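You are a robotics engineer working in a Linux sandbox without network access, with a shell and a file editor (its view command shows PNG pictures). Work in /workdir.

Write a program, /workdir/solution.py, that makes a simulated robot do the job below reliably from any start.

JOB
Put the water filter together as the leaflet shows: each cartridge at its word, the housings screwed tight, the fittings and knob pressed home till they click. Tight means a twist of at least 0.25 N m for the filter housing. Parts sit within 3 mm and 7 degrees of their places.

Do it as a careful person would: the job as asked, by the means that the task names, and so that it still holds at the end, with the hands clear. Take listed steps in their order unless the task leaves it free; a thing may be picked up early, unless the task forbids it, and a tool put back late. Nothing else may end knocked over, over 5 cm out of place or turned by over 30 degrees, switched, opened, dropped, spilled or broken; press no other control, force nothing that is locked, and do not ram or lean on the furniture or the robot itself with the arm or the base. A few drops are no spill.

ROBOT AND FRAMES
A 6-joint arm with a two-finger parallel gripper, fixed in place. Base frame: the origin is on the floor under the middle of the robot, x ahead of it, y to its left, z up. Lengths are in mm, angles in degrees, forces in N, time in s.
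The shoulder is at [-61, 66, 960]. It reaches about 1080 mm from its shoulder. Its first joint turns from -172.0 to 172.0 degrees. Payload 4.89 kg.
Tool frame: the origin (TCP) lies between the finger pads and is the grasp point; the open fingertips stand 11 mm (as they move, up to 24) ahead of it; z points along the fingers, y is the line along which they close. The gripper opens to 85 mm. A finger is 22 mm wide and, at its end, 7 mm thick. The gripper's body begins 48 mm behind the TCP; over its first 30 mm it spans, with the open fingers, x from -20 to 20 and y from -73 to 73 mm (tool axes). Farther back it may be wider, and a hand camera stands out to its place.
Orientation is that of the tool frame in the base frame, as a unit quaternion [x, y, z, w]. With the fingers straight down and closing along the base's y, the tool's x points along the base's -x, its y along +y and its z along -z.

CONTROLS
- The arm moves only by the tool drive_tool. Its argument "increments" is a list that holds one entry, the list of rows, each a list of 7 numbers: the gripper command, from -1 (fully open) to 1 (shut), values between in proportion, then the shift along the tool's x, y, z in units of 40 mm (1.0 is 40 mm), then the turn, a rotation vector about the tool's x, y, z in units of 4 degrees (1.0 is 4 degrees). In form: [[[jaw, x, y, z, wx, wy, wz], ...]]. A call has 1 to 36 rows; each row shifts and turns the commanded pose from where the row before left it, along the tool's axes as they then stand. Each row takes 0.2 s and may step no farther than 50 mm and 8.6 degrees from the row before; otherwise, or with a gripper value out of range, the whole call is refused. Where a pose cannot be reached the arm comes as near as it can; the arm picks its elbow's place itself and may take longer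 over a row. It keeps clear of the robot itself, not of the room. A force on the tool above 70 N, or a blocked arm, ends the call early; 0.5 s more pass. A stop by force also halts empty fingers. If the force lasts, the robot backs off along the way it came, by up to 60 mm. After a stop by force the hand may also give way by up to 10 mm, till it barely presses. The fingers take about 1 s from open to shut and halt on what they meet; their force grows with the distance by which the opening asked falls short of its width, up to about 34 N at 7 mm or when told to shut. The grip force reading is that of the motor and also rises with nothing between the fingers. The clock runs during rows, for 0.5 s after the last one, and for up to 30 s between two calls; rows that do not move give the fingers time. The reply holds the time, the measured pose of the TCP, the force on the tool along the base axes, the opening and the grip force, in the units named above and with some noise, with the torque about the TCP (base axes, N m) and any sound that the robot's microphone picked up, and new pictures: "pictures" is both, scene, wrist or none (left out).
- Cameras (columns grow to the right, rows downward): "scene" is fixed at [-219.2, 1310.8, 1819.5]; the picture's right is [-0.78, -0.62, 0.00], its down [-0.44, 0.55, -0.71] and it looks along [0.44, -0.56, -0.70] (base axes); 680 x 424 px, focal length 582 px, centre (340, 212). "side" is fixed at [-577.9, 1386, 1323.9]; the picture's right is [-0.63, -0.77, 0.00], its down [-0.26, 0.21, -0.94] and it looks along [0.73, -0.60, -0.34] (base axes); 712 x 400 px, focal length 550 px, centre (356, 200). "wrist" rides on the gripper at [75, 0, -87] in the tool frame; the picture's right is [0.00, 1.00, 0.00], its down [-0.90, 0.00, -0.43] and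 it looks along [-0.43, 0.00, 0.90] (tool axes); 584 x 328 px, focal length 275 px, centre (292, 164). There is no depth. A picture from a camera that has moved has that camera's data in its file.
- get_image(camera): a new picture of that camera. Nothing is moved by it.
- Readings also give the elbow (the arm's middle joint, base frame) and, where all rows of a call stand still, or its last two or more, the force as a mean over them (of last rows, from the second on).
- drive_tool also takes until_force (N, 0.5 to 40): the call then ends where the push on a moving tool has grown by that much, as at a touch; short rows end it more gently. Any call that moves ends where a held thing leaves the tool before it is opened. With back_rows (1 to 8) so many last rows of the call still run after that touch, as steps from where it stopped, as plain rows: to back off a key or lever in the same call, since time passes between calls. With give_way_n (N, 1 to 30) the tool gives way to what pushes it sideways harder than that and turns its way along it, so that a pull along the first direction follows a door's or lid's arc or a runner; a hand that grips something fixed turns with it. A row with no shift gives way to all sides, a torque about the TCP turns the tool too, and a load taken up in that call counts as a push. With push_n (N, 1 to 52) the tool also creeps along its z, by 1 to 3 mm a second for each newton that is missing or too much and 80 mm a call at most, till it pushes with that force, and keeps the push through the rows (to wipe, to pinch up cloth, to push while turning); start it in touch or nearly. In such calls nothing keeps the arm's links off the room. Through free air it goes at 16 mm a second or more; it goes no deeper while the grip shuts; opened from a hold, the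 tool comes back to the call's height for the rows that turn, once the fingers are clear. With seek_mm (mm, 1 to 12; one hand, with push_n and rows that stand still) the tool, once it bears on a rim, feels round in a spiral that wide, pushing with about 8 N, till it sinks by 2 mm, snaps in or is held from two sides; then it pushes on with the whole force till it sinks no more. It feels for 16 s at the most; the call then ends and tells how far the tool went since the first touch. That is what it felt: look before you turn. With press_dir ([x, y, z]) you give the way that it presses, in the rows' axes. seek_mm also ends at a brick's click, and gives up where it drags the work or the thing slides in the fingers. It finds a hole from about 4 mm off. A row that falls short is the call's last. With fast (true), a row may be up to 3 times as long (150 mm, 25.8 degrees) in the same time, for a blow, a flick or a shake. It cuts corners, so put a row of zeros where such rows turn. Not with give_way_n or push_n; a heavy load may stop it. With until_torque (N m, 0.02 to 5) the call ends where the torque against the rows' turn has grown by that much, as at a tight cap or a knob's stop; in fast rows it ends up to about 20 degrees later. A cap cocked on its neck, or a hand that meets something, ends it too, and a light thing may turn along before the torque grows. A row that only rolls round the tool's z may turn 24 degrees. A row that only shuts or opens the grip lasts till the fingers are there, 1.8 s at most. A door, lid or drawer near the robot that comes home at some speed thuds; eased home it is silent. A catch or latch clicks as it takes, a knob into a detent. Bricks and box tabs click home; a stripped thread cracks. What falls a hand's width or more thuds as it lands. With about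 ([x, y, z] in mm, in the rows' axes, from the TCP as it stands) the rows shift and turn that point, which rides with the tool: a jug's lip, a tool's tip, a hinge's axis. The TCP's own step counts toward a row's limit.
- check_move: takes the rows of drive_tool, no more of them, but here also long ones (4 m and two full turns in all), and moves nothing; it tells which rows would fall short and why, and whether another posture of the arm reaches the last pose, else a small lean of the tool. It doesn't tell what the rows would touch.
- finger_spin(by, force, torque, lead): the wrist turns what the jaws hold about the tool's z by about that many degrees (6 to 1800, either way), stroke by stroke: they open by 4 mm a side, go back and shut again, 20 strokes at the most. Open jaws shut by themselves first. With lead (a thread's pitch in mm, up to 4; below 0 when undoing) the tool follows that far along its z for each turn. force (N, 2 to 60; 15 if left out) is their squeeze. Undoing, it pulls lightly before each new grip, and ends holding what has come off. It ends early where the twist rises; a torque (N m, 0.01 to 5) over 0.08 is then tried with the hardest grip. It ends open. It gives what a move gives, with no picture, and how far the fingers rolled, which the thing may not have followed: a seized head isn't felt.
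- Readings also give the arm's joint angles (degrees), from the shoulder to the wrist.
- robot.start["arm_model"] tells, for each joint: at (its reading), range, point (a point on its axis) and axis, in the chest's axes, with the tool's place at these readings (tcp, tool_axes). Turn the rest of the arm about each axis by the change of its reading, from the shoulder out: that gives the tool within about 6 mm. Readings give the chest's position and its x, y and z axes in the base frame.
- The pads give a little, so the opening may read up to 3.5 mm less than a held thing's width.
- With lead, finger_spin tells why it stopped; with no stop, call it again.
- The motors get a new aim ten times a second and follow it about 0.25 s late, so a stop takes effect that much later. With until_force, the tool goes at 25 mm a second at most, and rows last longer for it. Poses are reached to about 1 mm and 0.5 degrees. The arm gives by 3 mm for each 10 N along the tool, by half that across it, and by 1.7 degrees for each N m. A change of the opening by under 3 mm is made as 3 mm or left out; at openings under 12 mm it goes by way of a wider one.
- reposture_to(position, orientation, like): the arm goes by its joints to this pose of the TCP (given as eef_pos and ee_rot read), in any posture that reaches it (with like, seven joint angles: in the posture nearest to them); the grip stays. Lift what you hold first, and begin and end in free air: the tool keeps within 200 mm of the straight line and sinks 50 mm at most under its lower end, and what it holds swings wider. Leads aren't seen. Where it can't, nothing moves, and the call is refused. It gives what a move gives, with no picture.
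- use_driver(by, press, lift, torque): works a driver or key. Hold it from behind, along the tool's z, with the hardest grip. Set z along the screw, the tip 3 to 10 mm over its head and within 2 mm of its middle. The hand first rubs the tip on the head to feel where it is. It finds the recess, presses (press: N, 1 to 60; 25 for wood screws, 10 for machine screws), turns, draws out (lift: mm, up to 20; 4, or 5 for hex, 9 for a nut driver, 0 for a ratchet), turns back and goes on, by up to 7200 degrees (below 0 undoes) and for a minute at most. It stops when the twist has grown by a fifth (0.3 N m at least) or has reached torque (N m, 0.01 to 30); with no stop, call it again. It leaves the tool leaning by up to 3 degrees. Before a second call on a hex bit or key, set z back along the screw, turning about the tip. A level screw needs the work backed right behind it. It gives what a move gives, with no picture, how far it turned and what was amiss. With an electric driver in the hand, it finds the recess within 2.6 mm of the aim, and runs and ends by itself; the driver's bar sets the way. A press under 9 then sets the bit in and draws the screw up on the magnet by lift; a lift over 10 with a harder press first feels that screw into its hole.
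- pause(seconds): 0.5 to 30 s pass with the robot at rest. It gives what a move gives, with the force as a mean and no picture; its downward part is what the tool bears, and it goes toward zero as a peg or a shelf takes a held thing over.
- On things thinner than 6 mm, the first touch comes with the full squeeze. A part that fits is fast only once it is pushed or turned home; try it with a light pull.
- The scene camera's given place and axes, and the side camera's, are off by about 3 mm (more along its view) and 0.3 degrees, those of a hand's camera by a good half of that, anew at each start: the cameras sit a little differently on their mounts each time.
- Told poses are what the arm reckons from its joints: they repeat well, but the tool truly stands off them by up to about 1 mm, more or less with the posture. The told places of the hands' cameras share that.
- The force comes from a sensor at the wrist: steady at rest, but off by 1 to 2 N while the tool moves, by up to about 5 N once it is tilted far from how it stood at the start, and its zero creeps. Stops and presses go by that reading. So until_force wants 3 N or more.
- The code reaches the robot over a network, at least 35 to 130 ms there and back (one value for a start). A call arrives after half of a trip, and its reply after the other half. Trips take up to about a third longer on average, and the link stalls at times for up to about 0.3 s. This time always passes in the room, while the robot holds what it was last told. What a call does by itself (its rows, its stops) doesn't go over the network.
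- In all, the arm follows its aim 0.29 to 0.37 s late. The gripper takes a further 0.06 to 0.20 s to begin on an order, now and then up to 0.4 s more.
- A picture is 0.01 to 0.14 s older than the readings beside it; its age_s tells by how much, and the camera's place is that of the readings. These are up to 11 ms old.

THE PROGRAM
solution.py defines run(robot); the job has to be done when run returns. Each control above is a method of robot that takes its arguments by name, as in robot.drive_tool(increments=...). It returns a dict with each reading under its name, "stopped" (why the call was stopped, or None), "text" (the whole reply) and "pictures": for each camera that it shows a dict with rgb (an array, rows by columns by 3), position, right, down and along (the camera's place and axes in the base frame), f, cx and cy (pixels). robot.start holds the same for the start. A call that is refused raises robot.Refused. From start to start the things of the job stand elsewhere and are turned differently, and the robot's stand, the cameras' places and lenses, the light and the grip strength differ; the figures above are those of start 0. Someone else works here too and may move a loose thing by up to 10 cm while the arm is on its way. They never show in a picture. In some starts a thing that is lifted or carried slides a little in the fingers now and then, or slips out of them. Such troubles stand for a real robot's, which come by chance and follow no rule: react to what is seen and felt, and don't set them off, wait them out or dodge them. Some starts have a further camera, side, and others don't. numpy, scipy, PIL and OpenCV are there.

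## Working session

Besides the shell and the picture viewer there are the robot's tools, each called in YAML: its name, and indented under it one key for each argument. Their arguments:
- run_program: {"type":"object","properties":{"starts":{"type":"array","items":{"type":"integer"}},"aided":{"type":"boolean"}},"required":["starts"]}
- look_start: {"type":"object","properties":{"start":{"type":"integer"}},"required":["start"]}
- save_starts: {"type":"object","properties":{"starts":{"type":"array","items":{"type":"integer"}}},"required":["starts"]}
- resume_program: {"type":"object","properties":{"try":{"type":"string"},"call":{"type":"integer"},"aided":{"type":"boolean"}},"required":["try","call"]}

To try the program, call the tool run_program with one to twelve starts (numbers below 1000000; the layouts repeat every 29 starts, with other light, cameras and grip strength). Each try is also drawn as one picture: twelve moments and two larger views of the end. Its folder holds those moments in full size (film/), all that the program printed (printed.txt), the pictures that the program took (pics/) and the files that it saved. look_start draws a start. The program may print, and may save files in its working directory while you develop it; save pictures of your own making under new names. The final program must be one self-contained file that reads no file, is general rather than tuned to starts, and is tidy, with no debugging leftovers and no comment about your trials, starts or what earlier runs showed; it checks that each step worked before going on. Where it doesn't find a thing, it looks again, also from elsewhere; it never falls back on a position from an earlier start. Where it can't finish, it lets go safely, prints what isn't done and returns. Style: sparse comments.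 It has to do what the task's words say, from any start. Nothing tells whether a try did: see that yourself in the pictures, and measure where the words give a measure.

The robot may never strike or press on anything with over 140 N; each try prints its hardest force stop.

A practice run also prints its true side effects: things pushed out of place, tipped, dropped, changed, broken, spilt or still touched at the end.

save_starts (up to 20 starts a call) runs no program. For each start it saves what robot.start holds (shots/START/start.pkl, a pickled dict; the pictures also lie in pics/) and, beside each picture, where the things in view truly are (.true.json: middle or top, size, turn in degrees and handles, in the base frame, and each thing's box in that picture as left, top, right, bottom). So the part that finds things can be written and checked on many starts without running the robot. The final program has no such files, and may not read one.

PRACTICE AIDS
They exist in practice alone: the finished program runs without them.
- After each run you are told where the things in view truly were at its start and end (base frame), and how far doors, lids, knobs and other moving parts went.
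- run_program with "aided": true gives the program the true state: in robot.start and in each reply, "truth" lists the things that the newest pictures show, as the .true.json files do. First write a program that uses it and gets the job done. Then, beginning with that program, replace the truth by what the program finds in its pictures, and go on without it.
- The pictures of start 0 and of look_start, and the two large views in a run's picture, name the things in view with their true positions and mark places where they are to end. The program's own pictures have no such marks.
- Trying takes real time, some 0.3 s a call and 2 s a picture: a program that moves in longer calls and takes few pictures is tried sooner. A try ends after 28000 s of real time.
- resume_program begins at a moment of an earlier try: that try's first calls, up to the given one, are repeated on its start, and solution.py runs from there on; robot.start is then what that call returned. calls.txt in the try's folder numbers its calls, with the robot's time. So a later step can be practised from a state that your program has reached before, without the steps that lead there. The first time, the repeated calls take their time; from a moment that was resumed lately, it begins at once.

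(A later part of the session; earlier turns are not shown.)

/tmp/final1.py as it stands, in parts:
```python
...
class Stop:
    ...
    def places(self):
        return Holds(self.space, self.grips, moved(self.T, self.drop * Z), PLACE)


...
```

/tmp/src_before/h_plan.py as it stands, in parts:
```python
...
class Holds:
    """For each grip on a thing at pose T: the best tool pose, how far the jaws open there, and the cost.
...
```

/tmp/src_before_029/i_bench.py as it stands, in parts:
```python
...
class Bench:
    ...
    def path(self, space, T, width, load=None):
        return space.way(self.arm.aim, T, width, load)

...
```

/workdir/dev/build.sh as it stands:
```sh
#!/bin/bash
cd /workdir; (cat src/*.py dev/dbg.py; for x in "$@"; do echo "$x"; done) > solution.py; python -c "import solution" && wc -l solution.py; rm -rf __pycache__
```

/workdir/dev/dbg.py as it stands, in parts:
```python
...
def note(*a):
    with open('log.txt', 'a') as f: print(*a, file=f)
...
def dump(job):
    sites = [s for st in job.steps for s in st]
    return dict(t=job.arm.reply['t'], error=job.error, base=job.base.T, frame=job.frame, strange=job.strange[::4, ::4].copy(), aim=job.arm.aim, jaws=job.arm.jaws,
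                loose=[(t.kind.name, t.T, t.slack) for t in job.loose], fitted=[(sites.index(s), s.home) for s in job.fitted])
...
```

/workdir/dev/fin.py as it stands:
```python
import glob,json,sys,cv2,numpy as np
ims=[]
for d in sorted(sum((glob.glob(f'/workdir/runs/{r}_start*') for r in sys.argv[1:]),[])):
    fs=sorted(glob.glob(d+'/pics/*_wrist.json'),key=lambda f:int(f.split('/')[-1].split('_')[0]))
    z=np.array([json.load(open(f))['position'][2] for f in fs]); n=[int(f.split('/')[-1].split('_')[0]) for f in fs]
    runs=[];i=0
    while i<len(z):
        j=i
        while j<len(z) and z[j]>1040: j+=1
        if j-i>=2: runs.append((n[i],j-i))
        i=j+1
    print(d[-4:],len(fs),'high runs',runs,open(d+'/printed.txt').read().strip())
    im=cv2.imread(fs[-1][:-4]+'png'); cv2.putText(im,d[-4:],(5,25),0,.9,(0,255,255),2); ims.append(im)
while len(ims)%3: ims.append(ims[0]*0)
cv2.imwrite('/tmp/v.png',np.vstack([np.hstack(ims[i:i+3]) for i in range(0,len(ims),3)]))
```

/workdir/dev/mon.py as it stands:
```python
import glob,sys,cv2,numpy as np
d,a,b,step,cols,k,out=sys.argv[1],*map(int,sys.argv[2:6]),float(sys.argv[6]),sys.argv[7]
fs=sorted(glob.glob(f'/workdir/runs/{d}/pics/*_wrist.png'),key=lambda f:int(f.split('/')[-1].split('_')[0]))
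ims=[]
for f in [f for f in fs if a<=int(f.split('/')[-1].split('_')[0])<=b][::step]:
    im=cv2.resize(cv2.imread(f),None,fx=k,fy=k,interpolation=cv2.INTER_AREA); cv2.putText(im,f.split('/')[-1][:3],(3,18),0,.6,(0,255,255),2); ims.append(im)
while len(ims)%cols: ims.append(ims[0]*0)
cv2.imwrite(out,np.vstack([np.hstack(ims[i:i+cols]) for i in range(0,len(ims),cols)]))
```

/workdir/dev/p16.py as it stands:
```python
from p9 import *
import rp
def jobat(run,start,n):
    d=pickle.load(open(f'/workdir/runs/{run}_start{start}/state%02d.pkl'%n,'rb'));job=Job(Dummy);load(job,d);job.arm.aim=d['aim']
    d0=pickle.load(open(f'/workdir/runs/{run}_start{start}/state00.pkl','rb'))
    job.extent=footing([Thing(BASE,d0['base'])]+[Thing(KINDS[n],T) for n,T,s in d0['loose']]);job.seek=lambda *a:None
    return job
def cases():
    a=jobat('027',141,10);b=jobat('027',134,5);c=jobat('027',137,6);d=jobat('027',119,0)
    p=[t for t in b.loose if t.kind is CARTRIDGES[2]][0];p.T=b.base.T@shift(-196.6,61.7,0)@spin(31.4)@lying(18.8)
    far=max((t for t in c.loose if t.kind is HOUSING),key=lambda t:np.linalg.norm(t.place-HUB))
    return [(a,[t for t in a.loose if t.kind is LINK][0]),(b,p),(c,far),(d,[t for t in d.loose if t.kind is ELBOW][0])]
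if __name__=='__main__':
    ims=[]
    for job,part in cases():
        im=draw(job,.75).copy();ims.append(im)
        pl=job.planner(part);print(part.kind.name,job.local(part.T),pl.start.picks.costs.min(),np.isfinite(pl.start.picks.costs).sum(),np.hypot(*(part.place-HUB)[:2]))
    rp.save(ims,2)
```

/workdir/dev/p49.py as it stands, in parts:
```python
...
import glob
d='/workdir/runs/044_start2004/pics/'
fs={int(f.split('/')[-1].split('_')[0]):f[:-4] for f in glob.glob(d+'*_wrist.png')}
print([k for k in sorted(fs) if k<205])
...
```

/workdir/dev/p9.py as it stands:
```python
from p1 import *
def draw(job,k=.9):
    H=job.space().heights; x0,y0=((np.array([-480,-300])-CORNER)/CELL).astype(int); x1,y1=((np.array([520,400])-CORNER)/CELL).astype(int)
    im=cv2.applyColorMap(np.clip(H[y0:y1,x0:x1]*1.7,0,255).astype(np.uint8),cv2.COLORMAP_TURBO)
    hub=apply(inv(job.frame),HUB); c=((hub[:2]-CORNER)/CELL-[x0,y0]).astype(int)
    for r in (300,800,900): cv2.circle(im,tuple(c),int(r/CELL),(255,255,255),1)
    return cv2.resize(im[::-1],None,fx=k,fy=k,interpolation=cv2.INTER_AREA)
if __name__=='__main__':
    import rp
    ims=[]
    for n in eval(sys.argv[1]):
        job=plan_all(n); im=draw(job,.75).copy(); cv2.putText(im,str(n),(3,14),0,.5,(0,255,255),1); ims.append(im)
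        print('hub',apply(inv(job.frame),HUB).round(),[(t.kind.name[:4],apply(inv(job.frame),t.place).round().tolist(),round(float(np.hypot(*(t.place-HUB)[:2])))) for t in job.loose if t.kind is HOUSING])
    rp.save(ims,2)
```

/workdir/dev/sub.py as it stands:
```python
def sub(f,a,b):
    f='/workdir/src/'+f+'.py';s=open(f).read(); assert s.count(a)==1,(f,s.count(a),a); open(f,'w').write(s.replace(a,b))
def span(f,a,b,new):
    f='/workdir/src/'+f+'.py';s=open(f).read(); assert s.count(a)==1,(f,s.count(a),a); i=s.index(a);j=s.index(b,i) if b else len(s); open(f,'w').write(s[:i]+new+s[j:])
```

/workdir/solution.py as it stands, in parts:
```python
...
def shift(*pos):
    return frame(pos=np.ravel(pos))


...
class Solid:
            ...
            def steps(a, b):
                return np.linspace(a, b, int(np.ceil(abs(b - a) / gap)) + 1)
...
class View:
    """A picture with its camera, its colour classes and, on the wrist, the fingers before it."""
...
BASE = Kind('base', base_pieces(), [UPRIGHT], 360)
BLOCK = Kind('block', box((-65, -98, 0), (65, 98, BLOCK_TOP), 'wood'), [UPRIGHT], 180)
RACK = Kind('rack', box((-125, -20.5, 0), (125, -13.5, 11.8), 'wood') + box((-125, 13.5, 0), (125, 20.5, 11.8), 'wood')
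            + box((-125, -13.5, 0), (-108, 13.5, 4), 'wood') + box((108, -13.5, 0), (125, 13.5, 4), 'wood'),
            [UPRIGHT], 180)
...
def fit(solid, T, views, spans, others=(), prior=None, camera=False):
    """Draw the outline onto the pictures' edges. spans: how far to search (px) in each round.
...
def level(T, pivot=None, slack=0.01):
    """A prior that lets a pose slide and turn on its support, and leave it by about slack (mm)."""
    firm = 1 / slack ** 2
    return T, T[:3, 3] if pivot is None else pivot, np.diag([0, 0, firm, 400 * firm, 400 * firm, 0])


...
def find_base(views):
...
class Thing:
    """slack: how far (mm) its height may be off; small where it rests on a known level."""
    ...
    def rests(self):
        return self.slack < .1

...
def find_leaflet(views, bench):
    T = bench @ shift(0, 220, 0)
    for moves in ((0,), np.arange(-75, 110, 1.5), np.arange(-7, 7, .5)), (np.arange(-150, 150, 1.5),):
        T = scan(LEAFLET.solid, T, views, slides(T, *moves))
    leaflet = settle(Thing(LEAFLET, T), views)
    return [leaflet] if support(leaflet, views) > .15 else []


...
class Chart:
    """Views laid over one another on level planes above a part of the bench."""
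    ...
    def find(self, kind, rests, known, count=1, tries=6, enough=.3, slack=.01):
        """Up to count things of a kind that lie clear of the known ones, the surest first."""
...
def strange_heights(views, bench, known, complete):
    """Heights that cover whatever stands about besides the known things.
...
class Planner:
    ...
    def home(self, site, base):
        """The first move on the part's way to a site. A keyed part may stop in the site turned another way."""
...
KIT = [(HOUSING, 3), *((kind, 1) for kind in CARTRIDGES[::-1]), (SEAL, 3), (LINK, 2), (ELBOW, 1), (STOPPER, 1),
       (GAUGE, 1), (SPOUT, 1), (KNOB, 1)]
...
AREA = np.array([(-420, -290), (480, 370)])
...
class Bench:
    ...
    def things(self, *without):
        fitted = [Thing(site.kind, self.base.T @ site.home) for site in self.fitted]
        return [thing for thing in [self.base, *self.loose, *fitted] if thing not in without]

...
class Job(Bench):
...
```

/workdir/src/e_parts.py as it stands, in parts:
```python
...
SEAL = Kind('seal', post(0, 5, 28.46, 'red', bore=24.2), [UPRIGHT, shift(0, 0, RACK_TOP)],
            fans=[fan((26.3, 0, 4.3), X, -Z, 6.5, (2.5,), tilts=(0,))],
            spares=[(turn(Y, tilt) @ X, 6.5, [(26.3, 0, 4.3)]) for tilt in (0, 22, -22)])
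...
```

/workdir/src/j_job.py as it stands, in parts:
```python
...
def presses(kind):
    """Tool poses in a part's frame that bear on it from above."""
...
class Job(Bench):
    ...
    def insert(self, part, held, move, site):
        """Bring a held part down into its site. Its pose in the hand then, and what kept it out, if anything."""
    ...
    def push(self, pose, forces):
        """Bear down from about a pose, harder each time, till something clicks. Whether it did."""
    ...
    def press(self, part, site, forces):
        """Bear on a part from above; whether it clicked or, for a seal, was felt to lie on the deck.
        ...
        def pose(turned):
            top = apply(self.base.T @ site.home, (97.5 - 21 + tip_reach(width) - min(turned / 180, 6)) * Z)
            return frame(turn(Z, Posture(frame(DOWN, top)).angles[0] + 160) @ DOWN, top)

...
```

View /tmp/v.png

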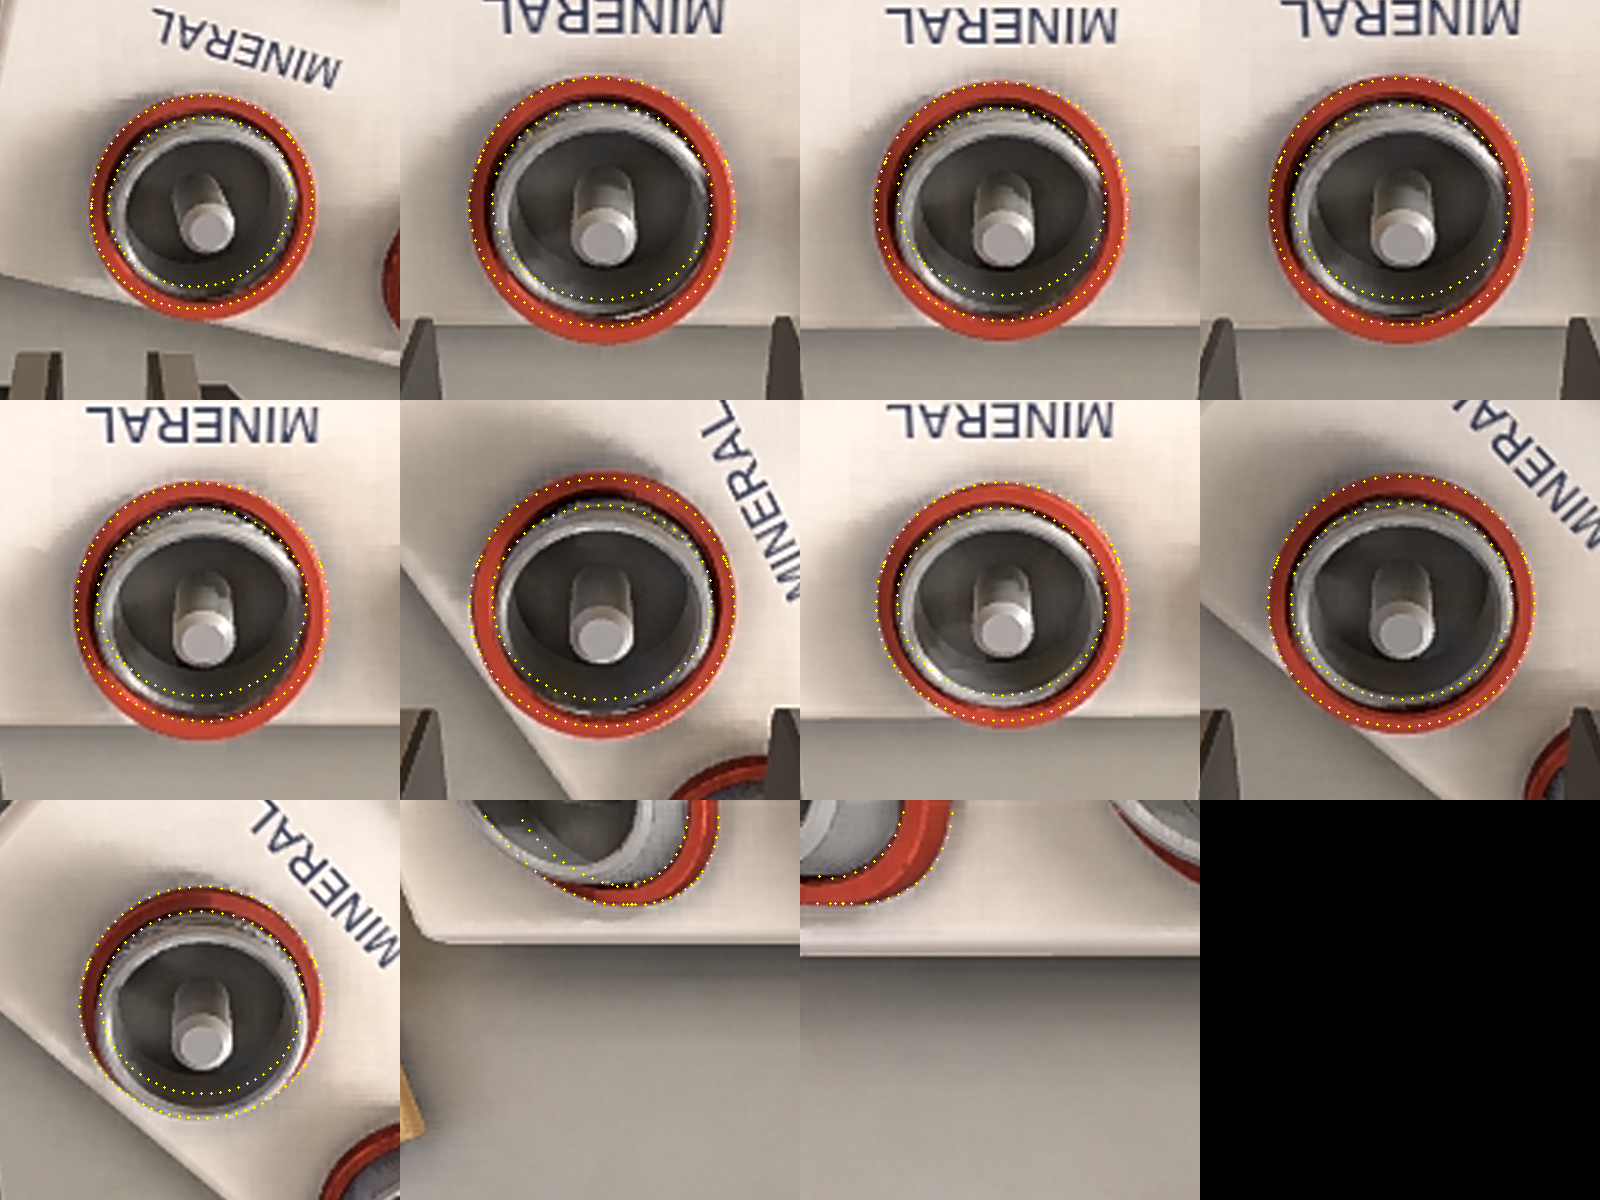

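```bash
cd /workdir/dev; cat dbg.py; cat > /tmp/e.py <<'E'
import sys; sys.path.insert(0,'/workdir/dev')
from sub import sub
sub('j_job','''        if turned:
            costs += Holds(space, grips, home, tiers).costs
''','''        if turned:
            costs += Holds(space, grips, home, tiers).costs
        if kind is SEAL and site.presses:
            # A tilted seal jams when it is pressed on the line that it tilts about.
            costs += 40 * np.abs(holds.poses[:, :3, 1] @ np.transpose(site.presses[-3:])).max(1)
''')
sub('j_job','''        felt = self.push(pose, forces) or''','''        site.presses.append(pose[:3, 1])
        felt = self.push(pose, forces) or''')
sub('j_job','''            site.presses += 1
            if not site.clicked and site.presses < 3:''','''            if not site.clicked and len(site.presses) < 3:''')
sub('j_job','self.press(part, site, (7,))','self.press(part, site, (7 if len(site.presses) < 3 else 11,))')
sub('e_parts','self.placings, self.presses, self.clicked = 0, 0, False','self.placings, self.presses, self.clicked = 0, [], False')
E
python /tmp/e.py; grep -n "presses" ../src/*.py; sed -n 44,62p ../runs/044_start2004/calls.txt; sed -n '/^class Holds/,/^$/p' ../src/h_plan.py; grep -n "^PLACE" -A2 ../src/h_plan.py
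```

```text
import os, pickle, time
PICS = []
STOP_AFTER_SURVEY = False
KINDS = {k.name: k for k in [BASE, BLOCK, RACK, LEAFLET] + [k for k, _ in KIT]}
np.set_printoptions(suppress=True, precision=2, linewidth=200)
def note(*a):
    with open('log.txt', 'a') as f: print(*a, file=f)
def delta(A, B, tool):
    p = apply(tool, 14 * Z)
    D = B @ inv(A)
    return str(np.round((apply(D, p) - p) @ tool[:3, :3], 1)) + str(np.round(Rotation.from_matrix(D[:3, :3]).as_rotvec(degrees=True) @ tool[:3, :3], 1))
def dump(job):
    sites = [s for st in job.steps for s in st]
    return dict(t=job.arm.reply['t'], error=job.error, base=job.base.T, frame=job.frame, strange=job.strange[::4, ::4].copy(), aim=job.arm.aim, jaws=job.arm.jaws,
                loose=[(t.kind.name, t.T, t.slack) for t in job.loose], fitted=[(sites.index(s), s.home) for s in job.fitted])
def load(job, d):
    sites = [s for st in job.steps for s in st]
    job.error, job.base, job.frame = d['error'], Thing(BASE, d['base']), d['frame']
    job.strange = np.kron(d['strange'], np.ones((4, 4))).astype(np.float32)
    job.loose = [Thing(KINDS[n], T, s) for n, T, s in d['loose']]
    job.fitted = [sites[i] for i, _ in d['fitted']]
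    for i, h in d['fitted']: sites[i].home = h
def checkpoint(job):
    pickle.dump(dump(job), open('state%02d.pkl' % len(job.fitted), 'wb'))
    note('checkpoint', len(job.fitted), job.arm.reply['t'])
RESUME = None
def restore(job):
    if RESUME and job.arm.reply['t'] > 1:
        d = pickle.load(open(RESUME, 'rb')); load(job, d); job.arm.jaws = d['jaws']
LIMIT = 2200
../src/e_parts.py:138:        self.placings, self.presses, self.clicked = 0, [], False
../src/j_job.py:63:def presses(kind):
../src/j_job.py:89:        play = {SPOUT: 20, LINK: 4.5}.get(part.kind, 3.4 if site.placings < 4 and not site.presses else 4.5)
../src/j_job.py:458:        arm, kind, grips = self.arm, part.kind, presses(part.kind)
../src/j_job.py:466:        if kind is SEAL and site.presses:
../src/j_job.py:468:            costs += 40 * np.abs(holds.poses[:, :3, 1] @ np.transpose(site.presses[-3:])).max(1)
../src/j_job.py:487:        site.presses.append(pose[:3, 1])
../src/j_job.py:552:            if self.press(part, site, (7 if len(site.presses) < 3 else 11,)) and self.sits(part, site):
../src/j_job.py:558:            if not site.clicked and len(site.presses) < 3:
44 130.3 s drive_tool
45 132.0 s drive_tool
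46 133.7 s drive_tool
47 136.0 s drive_tool
48 137.8 s drive_tool
49 139.6 s drive_tool
50 141.2 s drive_tool
51 143.6 s drive_tool
52 146.9 s drive_tool
53 148.6 s drive_tool
54 150.3 s drive_tool
55 152.8 s drive_tool
56 156.4 s drive_tool
57 158.1 s drive_tool
58 159.5 s drive_tool
59 161.8 s drive_tool
60 163.9 s drive_tool
61 165.6 s drive_tool
62 167.2 s drive_tool
class Holds:
    """For each grip on a thing at pose T: the best tool pose, how far the jaws open there, and the cost.

6:PLACE = ((TIGHT, 6, 6), (SNUG, 6, 2), (ROOMY, 6, 0))
7-FLOOR, STOPOVER, ROLLS = 1.2, 4, 3
8-
```

```bash
cd /workdir/dev; export OMP_NUM_THREADS=1; ./build.sh; cat ../runs/044_start2004/pics/062_wrist.json; echo; cat > p50.py <<'E'
from p16 import *
import glob
d='/workdir/runs/044_start2004/pics/'
fs={int(f.split('/')[-1].split('_')[0]):f[:-4] for f in glob.glob(d+'*_wrist.png')}
views=[View(pic(fs[k]),MOUNT,85) for k in sorted(fs)[:13]]
T=find_base(views); views=views[1:]; T=fit(BASE.solid,T,views,(10,10,8,6,4),prior=level(T))
T=fit(BASE.solid,T,views,(8,8,6,6,5,4,4,3,3,2,2,1.5,1.5),prior=level(T),camera=True); err=views[1].error
job=Job(Dummy); job.frame=T; job.base=Thing(BASE,T); job.error=err
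job.loose=find_leaflet(views,T); chart=Chart(views[:],T,*AREA)
for kind,count in [(BLOCK,1),(RACK,1),*KIT]: job.loose+=chart.find(kind,kind.rests[:2],job.things(),count)
job.strange=strange_heights(views,T,job.things(),True)
job.loose=[t for t in job.loose if t.kind is not SEAL]+[Thing(SEAL,T@job.steps[0][2].home@shift(0,0,6),1)]
job.fitted=job.steps[0][:2]; job.arm.jaws=60
print([t.kind.name for t in job.loose]); pickle.dump(dump(job),open('/workdir/dev/jam.pkl','wb'))
E
python p50.py; sed -i "s#^RESUME = None#RESUME = '/workdir/dev/jam.pkl'#; s#^LIMIT = 2200#LIMIT = 260#" ../solution.py; tail -7 ../solution.py
```

```text
2681 solution.py
{"position": [381.7, -417.7, 952.8], "right": [1.0, 0.0006, -0.002], "down": [0.0014, -0.9045, 0.4266], "along": [-0.0016, -0.4266, -0.9045], "f": 274.7, "cx": 292.0, "cy": 164.0, "age_s": 0.025}
['leaflet', 'block', 'rack', 'housing', 'housing', 'housing', 'mineral cartridge', 'carbon cartridge', 'silt cartridge', 'link', 'link', 'elbow', 'stopper', 'gauge', 'spout', 'knob', 'seal']
    pickle.dump(dump(job), open('state%02d.pkl' % len(job.fitted), 'wb'))
    note('checkpoint', len(job.fitted), job.arm.reply['t'])
RESUME = '/workdir/dev/jam.pkl'
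def restore(job):
    if RESUME and job.arm.reply['t'] > 1:
        d = pickle.load(open(RESUME, 'rb')); load(job, d); job.arm.jaws = d['jaws']
LIMIT = 260
```

resume_program:
  try: "044_start2004"
  call: 59

```text
start 2004: the program ran to its end; ended at 277 s after 44 calls; force stops 0; side effects: none; picture: runs/046_start2004/film.png
truly, at the start (base frame, mm): filter base middle [469.0, -458.0, 767.0], turned -179.0 degrees; housing seal middle [565.0, -318.0, 755.0], turned 175.0 degrees; silt cartridge middle [545.0, -589.0, 783.0], turned -106.0 degrees; housing seal middle [478.0, -311.0, 755.0], turned 175.0 degrees; carbon cartridge middle [659.0, -353.0, 783.0], turned -69.0 degrees; housing seal middle [390.0, -304.0, 755.0], turned 175.0 degrees; mineral cartridge middle [669.0, -437.0, 783.0], turned 9.0 degrees; link tube middle [104.0, -305.0, 763.0], turned -150.0 degrees; link tube middle [81.0, -410.0, 763.0], turned 119.0 degrees; filter housing middle [762.0, -355.0, 768.0], turned -170.0 degrees; filter housing middle [775.0, -476.0, 768.0], turned -109.0 degrees; filter housing middle [754.0, -672.0, 768.0], turned 141.0 degrees; inlet elbow middle [218.0, -373.0, 748.0], turned 29.0 degrees; drain stopper middle [427.0, -618.0, 748.0], turned -35.0 degrees; pressure gauge middle [297.0, -335.0, 758.0], turned -38.0 degrees; filter spout middle [84.0, -534.0, 749.0], turned 52.0 degrees
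truly, at the end (base frame, mm): filter base middle [469.0, -458.0, 767.0], turned -179.0 degrees; housing seal middle [555.0, -489.0, 771.0], turned 158.0 degrees; silt cartridge middle [555.0, -490.0, 811.0], turned -76.0 degrees; housing seal middle [468.0, -490.0, 771.0], turned -157.0 degrees; carbon cartridge middle [469.0, -491.0, 811.0], turned -54.0 degrees; housing seal middle [383.0, -492.0, 771.0], turned -177.0 degrees; mineral cartridge middle [383.0, -491.0, 811.0], turned 6.0 degrees; link tube middle [104.0, -305.0, 763.0], turned -150.0 degrees; link tube middle [81.0, -410.0, 763.0], turned 119.0 degrees; filter housing middle [762.0, -355.0, 768.0], turned -170.0 degrees; filter housing middle [775.0, -476.0, 768.0], turned -109.0 degrees; filter housing middle [754.0, -672.0, 768.0], turned 141.0 degrees; inlet elbow middle [218.0, -373.0, 748.0], turned 29.0 degrees; drain stopper middle [427.0, -618.0, 748.0], turned -35.0 degrees; pressure gauge middle [297.0, -335.0, 758.0], turned -38.0 degrees; filter spout middle [84.0, -534.0, 749.0], turned 52.0 degrees
Stopped: time
Not done: mineral cartridge, housing, housing, housing, link, link, stopper, elbow, gauge, knob, spout
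```

```bash
cd /workdir/dev; grep -v "^view\|^base" ../runs/046_start2004/log.txt | head -24 | cut -c1-170; ./final.sh; cp ../solution.py /tmp/final2.py; diff /tmp/final1.py /tmp/final2.py
```

```text
checkpoint 2 161.8
seated seal 0.59 1 [0.3 6.2 0.2 0. ]
press 7 [-0.2 -0.7  7.9] stopped in row 6: the force on the tool changed by as much as was asked; the commanded pose now lies on the row's line, as far along as the tool 
seated seal 0.6 1 [0.3 6.2 0.2 0. ]
seated seal 0.43 1 [0.  9.8 0.3 0. ]
press 7 [ 0.1 -0.5 15.3] stopped in row 4: the force on the tool changed by as much as was asked; the commanded pose now lies on the row's line, as far along as the tool 
seated seal 0.54 1 [0.2 5.8 0.3 0. ]
seated seal 0.52 1 [0.1 5.4 0.2 0. ]
press 7 [-0.4 -2.   8.1] stopped in row 6: the force on the tool changed by as much as was asked; the commanded pose now lies on the row's line, as far along as the tool 
seated seal 0.63 1 [0.1 7.5 0.2 0. ]
seated seal 0.63 1 [0.  8.3 0.2 0. ]
press 11 [0.3 1.1 1.6] stopped in row 13: the force on the tool changed by as much as was asked; the commanded pose now lies on the row's line, as far along as the tool g
seated seal 0.68 1 [0.1 2.4 0.2 0. ]
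DONE seal 196.6
checkpoint 3 196.6
CARRY silt cartridge (array([-74.8, 132.7,   0.2]), 'tilt', 0.1, 'yaw', 0.0) to (array([-86.,  32.,  28.]), 'tilt', 0.0, 'yaw', 30.0) seated cost 1.2 gape 55.0 tilts [0. 
confirm silt cartridge 0.88 [-0.1  0.4  0. ] 0.0
confirm silt cartridge 0.87 [ 0.1 -0.1  0. ] 0.0
pick silt cartridge short 0.5 None opening 37.2 37 F [ 0.36 -0.42  0.23]
held 0.7 [ 0.2  0.  -0. ][-0.2  0.2  0. ]
bring True 10 None 37.2
load silt cartridge 0.69 [ 0.   0.  -0.1][-0.1  0.   0. ] slid 0.69 [ 0.2  0.  -0.4][-0.1 -0.   0. ] 
insert silt cartridge 0 0
in -0.1 None [-1.2  1.2  4. ] []
unused def __len__
undefined set()
2606 solution.py
881c881
<         self.placings, self.presses, self.clicked = 0, 0, False
---
>         self.placings, self.presses, self.clicked = 0, [], False
2454a2455,2457
>         if kind is SEAL and site.presses:
>             # A tilted seal jams when it is pressed on the line that it tilts about.
>             costs += 40 * np.abs(holds.poses[:, :3, 1] @ np.transpose(site.presses[-3:])).max(1)
2472a2476
>         site.presses.append(pose[:3, 1])
2535c2539
<             if self.press(part, site, (7,)) and self.sits(part, site):
---
>             if self.press(part, site, (7 if len(site.presses) < 3 else 11,)) and self.sits(part, site):
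2541,2542c2545
<             site.presses += 1
<             if not site.clicked and site.presses < 3:
---
>             if not site.clicked and len(site.presses) < 3:
```

```bash
cd /workdir/dev; cat > /tmp/e.py <<'E'
import sys; sys.path.insert(0,'/workdir/dev')
from sub import sub
sub('j_job','(7 if len(site.presses) < 3 else 11,)','(min(7 + 4 * len(site.presses), 15),)')
sub('j_job','# A tilted seal jams when it is pressed on the line that it tilts about.','# A seal that has jammed on its neck is pressed at other places.')
E
python /tmp/e.py; ./final.sh; cp ../solution.py /tmp/final2.py; diff /tmp/final1.py /tmp/final2.py | grep "^>"; grep -c "dbg\|note(\|pickle\|open(" ../solution.py
```

```text
unused def __len__
undefined set()
2606 solution.py
>         self.placings, self.presses, self.clicked = 0, [], False
>         if kind is SEAL and site.presses:
>             # A seal that has jammed on its neck is pressed at other places.
>             costs += 40 * np.abs(holds.poses[:, :3, 1] @ np.transpose(site.presses[-3:])).max(1)
>         site.presses.append(pose[:3, 1])
>             if self.press(part, site, (min(7 + 4 * len(site.presses), 15),)) and self.sits(part, site):
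>             if not site.clicked and len(site.presses) < 3:
0
```

run_program:
  starts: [2010,2011,2012,2013,2014,2015]

```text
start 2010: the program ran to its end; ended at 1058 s after 411 calls; force stops 0; side effects: none; picture: runs/047_start2010/film.png
truly, at the start (base frame, mm): filter base middle [462.0, -497.0, 767.0], turned 179.0 degrees; housing seal middle [553.0, -365.0, 755.0], turned 167.0 degrees; silt cartridge middle [629.0, -616.0, 783.0], turned -118.0 degrees; housing seal middle [468.0, -344.0, 755.0], turned 167.0 degrees; carbon cartridge middle [653.0, -339.0, 783.0], turned -3.0 degrees; housing seal middle [382.0, -324.0, 755.0], turned 167.0 degrees; mineral cartridge middle [671.0, -483.0, 783.0], turned 175.0 degrees; link tube middle [91.0, -419.0, 763.0], turned 112.0 degrees; link tube middle [359.0, -638.0, 763.0], turned -6.0 degrees; filter housing middle [746.0, -360.0, 768.0], turned -46.0 degrees; filter housing middle [766.0, -484.0, 768.0], turned 23.0 degrees; filter housing middle [751.0, -614.0, 768.0], turned 125.0 degrees; inlet elbow middle [74.0, -487.0, 748.0], turned -5.0 degrees; drain stopper middle [178.0, -331.0, 748.0], turned -141.0 degrees; pressure gauge middle [147.0, -635.0, 758.0], turned -47.0 degrees; filter spout middle [142.0, -744.0, 749.0], turned 162.0 degrees
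truly, at the end (base frame, mm): filter base middle [458.0, -500.0, 767.0], turned 178.0 degrees; housing seal middle [542.0, -535.0, 771.0], turned 165.0 degrees; silt cartridge middle [542.0, -536.0, 811.0], turned -103.0 degrees; housing seal middle [456.0, -531.0, 771.0], turned 178.0 degrees; carbon cartridge middle [457.0, -532.0, 811.0], turned 11.0 degrees; housing seal middle [370.0, -528.0, 771.0], turned 162.0 degrees; mineral cartridge middle [371.0, -528.0, 811.0], turned 174.0 degrees; link tube middle [405.0, -455.0, 791.0], turned 177.0 degrees; link tube middle [513.0, -460.0, 791.0], turned 178.0 degrees; filter housing middle [371.0, -528.0, 823.0], turned -129.0 degrees; filter housing middle [542.0, -535.0, 823.0], turned 79.0 degrees; filter housing middle [456.0, -532.0, 823.0], turned 73.0 degrees; inlet elbow middle [598.0, -463.0, 787.0], turned -178.0 degrees; drain stopper middle [559.0, -462.0, 782.0], turned -4.0 degrees; pressure gauge middle [460.0, -458.0, 786.0], turned 179.0 degrees; filter spout middle [329.0, -433.0, 832.0], turned 178.0 degrees
The water filter is assembled.

start 2011: the program ran to its end; ended at 1212 s after 463 calls; force stops 0; side effects: none; picture: runs/047_start2011/film.png
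truly, at the start (base frame, mm): filter base middle [394.0, -457.0, 767.0], turned 178.0 degrees; housing seal middle [526.0, -311.0, 755.0], turned -174.0 degrees; silt cartridge middle [627.0, -593.0, 783.0], turned -150.0 degrees; housing seal middle [438.0, -320.0, 755.0], turned -174.0 degrees; carbon cartridge middle [603.0, -425.0, 783.0], turned -78.0 degrees; housing seal middle [351.0, -329.0, 755.0], turned -174.0 degrees; mineral cartridge middle [545.0, -578.0, 783.0], turned 180.0 degrees; link tube middle [44.0, -382.0, 763.0], turned -86.0 degrees; link tube middle [184.0, -629.0, 763.0], turned -128.0 degrees; filter housing middle [684.0, -345.0, 768.0], turned 7.0 degrees; filter housing middle [732.0, -466.0, 768.0], turned 152.0 degrees; filter housing middle [713.0, -610.0, 768.0], turned -90.0 degrees; inlet elbow middle [140.0, -292.0, 748.0], turned -47.0 degrees; drain stopper middle [242.0, -276.0, 748.0], turned -150.0 degrees; pressure gauge middle [74.0, -514.0, 758.0], turned -42.0 degrees; filter spout middle [337.0, -586.0, 749.0], turned -56.0 degrees
truly, at the end (base frame, mm): filter base middle [393.0, -457.0, 767.0], turned 178.0 degrees; housing seal middle [306.0, -486.0, 771.0], turned 171.0 degrees; silt cartridge middle [478.0, -492.0, 811.0], turned -137.0 degrees; housing seal middle [478.0, -493.0, 771.0], turned -179.0 degrees; carbon cartridge middle [392.0, -489.0, 811.0], turned -78.0 degrees; housing seal middle [392.0, -489.0, 771.0], turned -174.0 degrees; mineral cartridge middle [306.0, -486.0, 811.0], turned -180.0 degrees; link tube middle [341.0, -413.0, 791.0], turned -2.0 degrees; link tube middle [448.0, -417.0, 791.0], turned 178.0 degrees; filter housing middle [392.0, -489.0, 823.0], turned -37.0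 degrees; filter housing middle [478.0, -492.0, 823.0], turned 94.0 degrees; filter housing middle [306.0, -486.0, 823.0], turned -132.0 degrees; inlet elbow middle [530.0, -414.0, 788.0], turned -136.0 degrees; drain stopper middle [347.0, -330.0, 748.0], turned 77.0 degrees; pressure gauge middle [74.0, -514.0, 758.0], turned -42.0 degrees; filter spout middle [337.0, -586.0, 749.0], turned -56.0 degrees
Stopped: the stopper did not go home
Not done: stopper, elbow, gauge, knob, spout

start 2012: the program ran to its end; ended at 1080 s after 383 calls; force stops 0; side effects: none; picture: runs/047_start2012/film.png
truly, at the start (base frame, mm): filter base middle [419.0, -520.0, 767.0], turned -175.0 degrees; housing seal middle [480.0, -387.0, 755.0], turned 177.0 degrees; silt cartridge middle [503.0, -660.0, 783.0], turned -104.0 degrees; housing seal middle [392.0, -382.0, 755.0], turned 177.0 degrees; carbon cartridge middle [577.0, -355.0, 783.0], turned 158.0 degrees; housing seal middle [304.0, -377.0, 755.0], turned 177.0 degrees; mineral cartridge middle [654.0, -517.0, 783.0], turned -179.0 degrees; link tube middle [363.0, -647.0, 763.0], turned 66.0 degrees; link tube middle [268.0, -688.0, 763.0], turned -108.0 degrees; filter housing middle [696.0, -448.0, 768.0], turned -5.0 degrees; filter housing middle [637.0, -607.0, 768.0], turned 81.0 degrees; filter housing middle [682.0, -702.0, 768.0], turned -140.0 degrees; inlet elbow middle [124.0, -782.0, 748.0], turned 157.0 degrees; drain stopper middle [311.0, -670.0, 748.0], turned -104.0 degrees; pressure gauge middle [411.0, -655.0, 758.0], turned 1.0 degrees; filter spout middle [152.0, -647.0, 749.0], turned -50.0 degrees
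truly, at the end (base frame, mm): filter base middle [419.0, -522.0, 767.0], turned -175.0 degrees; housing seal middle [507.0, -547.0, 771.0], turned 175.0 degrees; silt cartridge middle [508.0, -547.0, 811.0], turned -73.0 degrees; housing seal middle [421.0, -554.0, 771.0], turned -170.0 degrees; carbon cartridge middle [422.0, -554.0, 811.0], turned 159.0 degrees; housing seal middle [336.0, -561.0, 771.0], turned 176.0 degrees; mineral cartridge middle [336.0, -561.0, 811.0], turned -163.0 degrees; link tube middle [471.0, -475.0, 791.0], turned 5.0 degrees; link tube middle [362.0, -484.0, 791.0], turned -176.0 degrees; filter housing middle [508.0, -547.0, 823.0], turned 88.0 degrees; filter housing middle [422.0, -554.0, 823.0], turned 74.0 degrees; filter housing middle [336.0, -561.0, 823.0], turned 117.0 degrees; inlet elbow middle [554.0, -469.0, 787.0], turned -177.0 degrees; drain stopper middle [516.0, -472.0, 782.0], turned 21.0 degrees; pressure gauge middle [416.0, -480.0, 786.0], turned -176.0 degrees; filter spout middle [284.0, -472.0, 832.0], turned -176.0 degrees
The water filter is assembled.

start 2013: the program ran to its end; ended at 1109 s after 406 calls; force stops 0; side effects: none; picture: runs/047_start2013/film.png
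truly, at the start (base frame, mm): filter base middle [510.0, -477.0, 767.0], turned -180.0 degrees; housing seal middle [556.0, -336.0, 755.0], turned 178.0 degrees; silt cartridge middle [620.0, -624.0, 783.0], turned 121.0 degrees; housing seal middle [468.0, -333.0, 755.0], turned 178.0 degrees; carbon cartridge middle [699.0, -333.0, 783.0], turned -7.0 degrees; housing seal middle [380.0, -330.0, 755.0], turned 178.0 degrees; mineral cartridge middle [714.0, -451.0, 783.0], turned 179.0 degrees; link tube middle [219.0, -292.0, 763.0], turned -166.0 degrees; link tube middle [134.0, -424.0, 763.0], turned -174.0 degrees; filter housing middle [772.0, -378.0, 789.0], turned 175.0 degrees; filter housing middle [799.0, -504.0, 768.0], turned 116.0 degrees; filter housing middle [730.0, -600.0, 768.0], turned 67.0 degrees; inlet elbow middle [188.0, -631.0, 748.0], turned 141.0 degrees; drain stopper middle [413.0, -587.0, 748.0], turned 140.0 degrees; pressure gauge middle [524.0, -600.0, 758.0], turned -175.0 degrees; filter spout middle [334.0, -562.0, 749.0], turned 124.0 degrees
truly, at the end (base frame, mm): filter base middle [509.0, -476.0, 767.0], turned 180.0 degrees; housing seal middle [594.0, -508.0, 771.0], turned 180.0 degrees; silt cartridge middle [595.0, -508.0, 811.0], turned 154.0 degrees; housing seal middle [508.0, -507.0, 771.0], turned -154.0 degrees; carbon cartridge middle [508.0, -508.0, 811.0], turned -33.0 degrees; housing seal middle [423.0, -507.0, 771.0], turned -154.0 degrees; mineral cartridge middle [423.0, -508.0, 811.0], turned -163.0 degrees; link tube middle [562.0, -434.0, 791.0], turned 180.0 degrees; link tube middle [454.0, -433.0, 791.0], turned 180.0 degrees; filter housing middle [423.0, -507.0, 823.0], turned -178.0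 degrees; filter housing middle [595.0, -508.0, 823.0], turned 97.0 degrees; filter housing middle [509.0, -508.0, 823.0], turned 68.0 degrees; inlet elbow middle [647.0, -434.0, 787.0], turned -179.0 degrees; drain stopper middle [609.0, -434.0, 782.0], turned 90.0 degrees; pressure gauge middle [509.0, -434.0, 786.0], turned -177.0 degrees; filter spout middle [378.0, -414.0, 832.0], turned -180.0 degrees
The water filter is assembled.

start 2014: the program ran to its end; ended at 983 s after 361 calls; force stops 0; side effects: none; picture: runs/047_start2014/film.png
truly, at the start (base frame, mm): filter base middle [554.0, -552.0, 767.0], turned -178.0 degrees; housing seal middle [643.0, -429.0, 755.0], turned -180.0 degrees; silt cartridge middle [579.0, -692.0, 783.0], turned -83.0 degrees; housing seal middle [555.0, -430.0, 755.0], turned -180.0 degrees; carbon cartridge middle [748.0, -429.0, 783.0], turned 2.0 degrees; housing seal middle [467.0, -430.0, 755.0], turned -180.0 degrees; mineral cartridge middle [752.0, -539.0, 783.0], turned 100.0 degrees; link tube middle [339.0, -739.0, 763.0], turned -30.0 degrees; link tube middle [311.0, -399.0, 763.0], turned -49.0 degrees; filter housing middle [855.0, -479.0, 768.0], turned -164.0 degrees; filter housing middle [855.0, -576.0, 789.0], turned 157.0 degrees; filter housing middle [793.0, -692.0, 768.0], turned -138.0 degrees; inlet elbow middle [193.0, -596.0, 748.0], turned 132.0 degrees; drain stopper middle [250.0, -781.0, 748.0], turned 63.0 degrees; pressure gauge middle [412.0, -739.0, 758.0], turned 157.0 degrees; filter spout middle [192.0, -484.0, 749.0], turned 13.0 degrees
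truly, at the end (base frame, mm): filter base middle [554.0, -552.0, 767.0], turned -178.0 degrees; housing seal middle [642.0, -582.0, 771.0], turned 165.0 degrees; silt cartridge middle [642.0, -582.0, 811.0], turned -53.0 degrees; housing seal middle [556.0, -584.0, 771.0], turned 153.0 degrees; carbon cartridge middle [556.0, -584.0, 811.0], turned -43.0 degrees; housing seal middle [470.0, -587.0, 771.0], turned 150.0 degrees; mineral cartridge middle [470.0, -587.0, 811.0], turned 70.0 degrees; link tube middle [500.0, -511.0, 791.0], turned 2.0 degrees; link tube middle [607.0, -508.0, 791.0], turned 1.0 degrees; filter housing middle [469.0, -586.0, 823.0], turned 114.0 degrees; filter housing middle [641.0, -581.0, 823.0], turned 136.0 degrees; filter housing middle [555.0, -584.0, 823.0], turned 139.0 degrees; inlet elbow middle [692.0, -506.0, 787.0], turned -179.0 degrees; drain stopper middle [653.0, -507.0, 782.0], turned 90.0 degrees; pressure gauge middle [553.0, -510.0, 786.0], turned -178.0 degrees; filter spout middle [423.0, -495.0, 832.0], turned 178.0 degrees
The water filter is assembled.

start 2015: the program ran to its end; ended at 884 s after 328 calls; force stops 0; side effects: none; picture: runs/047_start2015/film.png
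truly, at the start (base frame, mm): filter base middle [528.0, -552.0, 767.0], turned -180.0 degrees; housing seal middle [614.0, -411.0, 755.0], turned -176.0 degrees; silt cartridge middle [732.0, -697.0, 783.0], turned -94.0 degrees; housing seal middle [526.0, -417.0, 755.0], turned -176.0 degrees; carbon cartridge middle [707.0, -429.0, 783.0], turned 167.0 degrees; housing seal middle [439.0, -424.0, 755.0], turned -176.0 degrees; mineral cartridge middle [747.0, -586.0, 783.0], turned -8.0 degrees; link tube middle [321.0, -703.0, 763.0], turned 45.0 degrees; link tube middle [268.0, -870.0, 763.0], turned -90.0 degrees; filter housing middle [802.0, -441.0, 768.0], turned -35.0 degrees; filter housing middle [858.0, -593.0, 768.0], turned -34.0 degrees; filter housing middle [836.0, -696.0, 768.0], turned -159.0 degrees; inlet elbow middle [121.0, -638.0, 748.0], turned 80.0 degrees; drain stopper middle [206.0, -725.0, 748.0], turned 142.0 degrees; pressure gauge middle [410.0, -664.0, 758.0], turned -14.0 degrees; filter spout middle [245.0, -432.0, 749.0], turned 4.0 degrees
truly, at the end (base frame, mm): filter base middle [527.0, -552.0, 767.0], turned -179.0 degrees; housing seal middle [613.0, -584.0, 771.0], turned -172.0 degrees; silt cartridge middle [612.0, -583.0, 811.0], turned -78.0 degrees; housing seal middle [527.0, -584.0, 771.0], turned -142.0 degrees; carbon cartridge middle [527.0, -584.0, 811.0], turned -178.0 degrees; housing seal middle [441.0, -585.0, 771.0], turned -146.0 degrees; mineral cartridge middle [441.0, -585.0, 811.0], turned -8.0 degrees; link tube middle [580.0, -509.0, 791.0], turned 1.0 degrees; link tube middle [471.0, -511.0, 791.0], turned -179.0 degrees; filter housing middle [613.0, -583.0, 823.0], turned 55.0 degrees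; filter housing middle [441.0, -585.0, 823.0], turned -132.0 degrees; filter housing middle [527.0, -584.0, 823.0], turned 98.0 degrees; inlet elbow middle [665.0, -509.0, 787.0], turned -180.0 degrees; drain stopper middle [626.0, -509.0, 782.0], turned 68.0 degrees; pressure gauge middle [526.0, -510.0, 786.0], turned -180.0 degrees; filter spout middle [395.0, -492.0, 832.0], turned -180.0 degrees
The water filter is assembled.
```

```bash
cd /workdir/dev; python fin.py 047; cp /tmp/v.png /tmp/v2.png; python mon.py 047_start2011 275 600 2 9 .36 /tmp/v3.png
```

```text
2010 165 high runs [(0, 13), (438, 3), (452, 3), (461, 2)] The water filter is assembled.
2011 225 high runs [(0, 12), (281, 2), (286, 10)] Stopped: the stopper did not go home
Not done: stopper, elbow, gauge, knob, spout
2012 186 high runs [(0, 12), (352, 3), (358, 10), (378, 2), (382, 10), (403, 2), (426, 2), (434, 2)] The water filter is assembled.
2013 181 high runs [(0, 11), (108, 12), (242, 2), (434, 3), (445, 3), (454, 2)] The water filter is assembled.
2014 157 high runs [(0, 11), (400, 2), (409, 2)] The water filter is assembled.
2015 137 high runs [(0, 13), (149, 2), (365, 2), (373, 2)] The water filter is assembled.
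```

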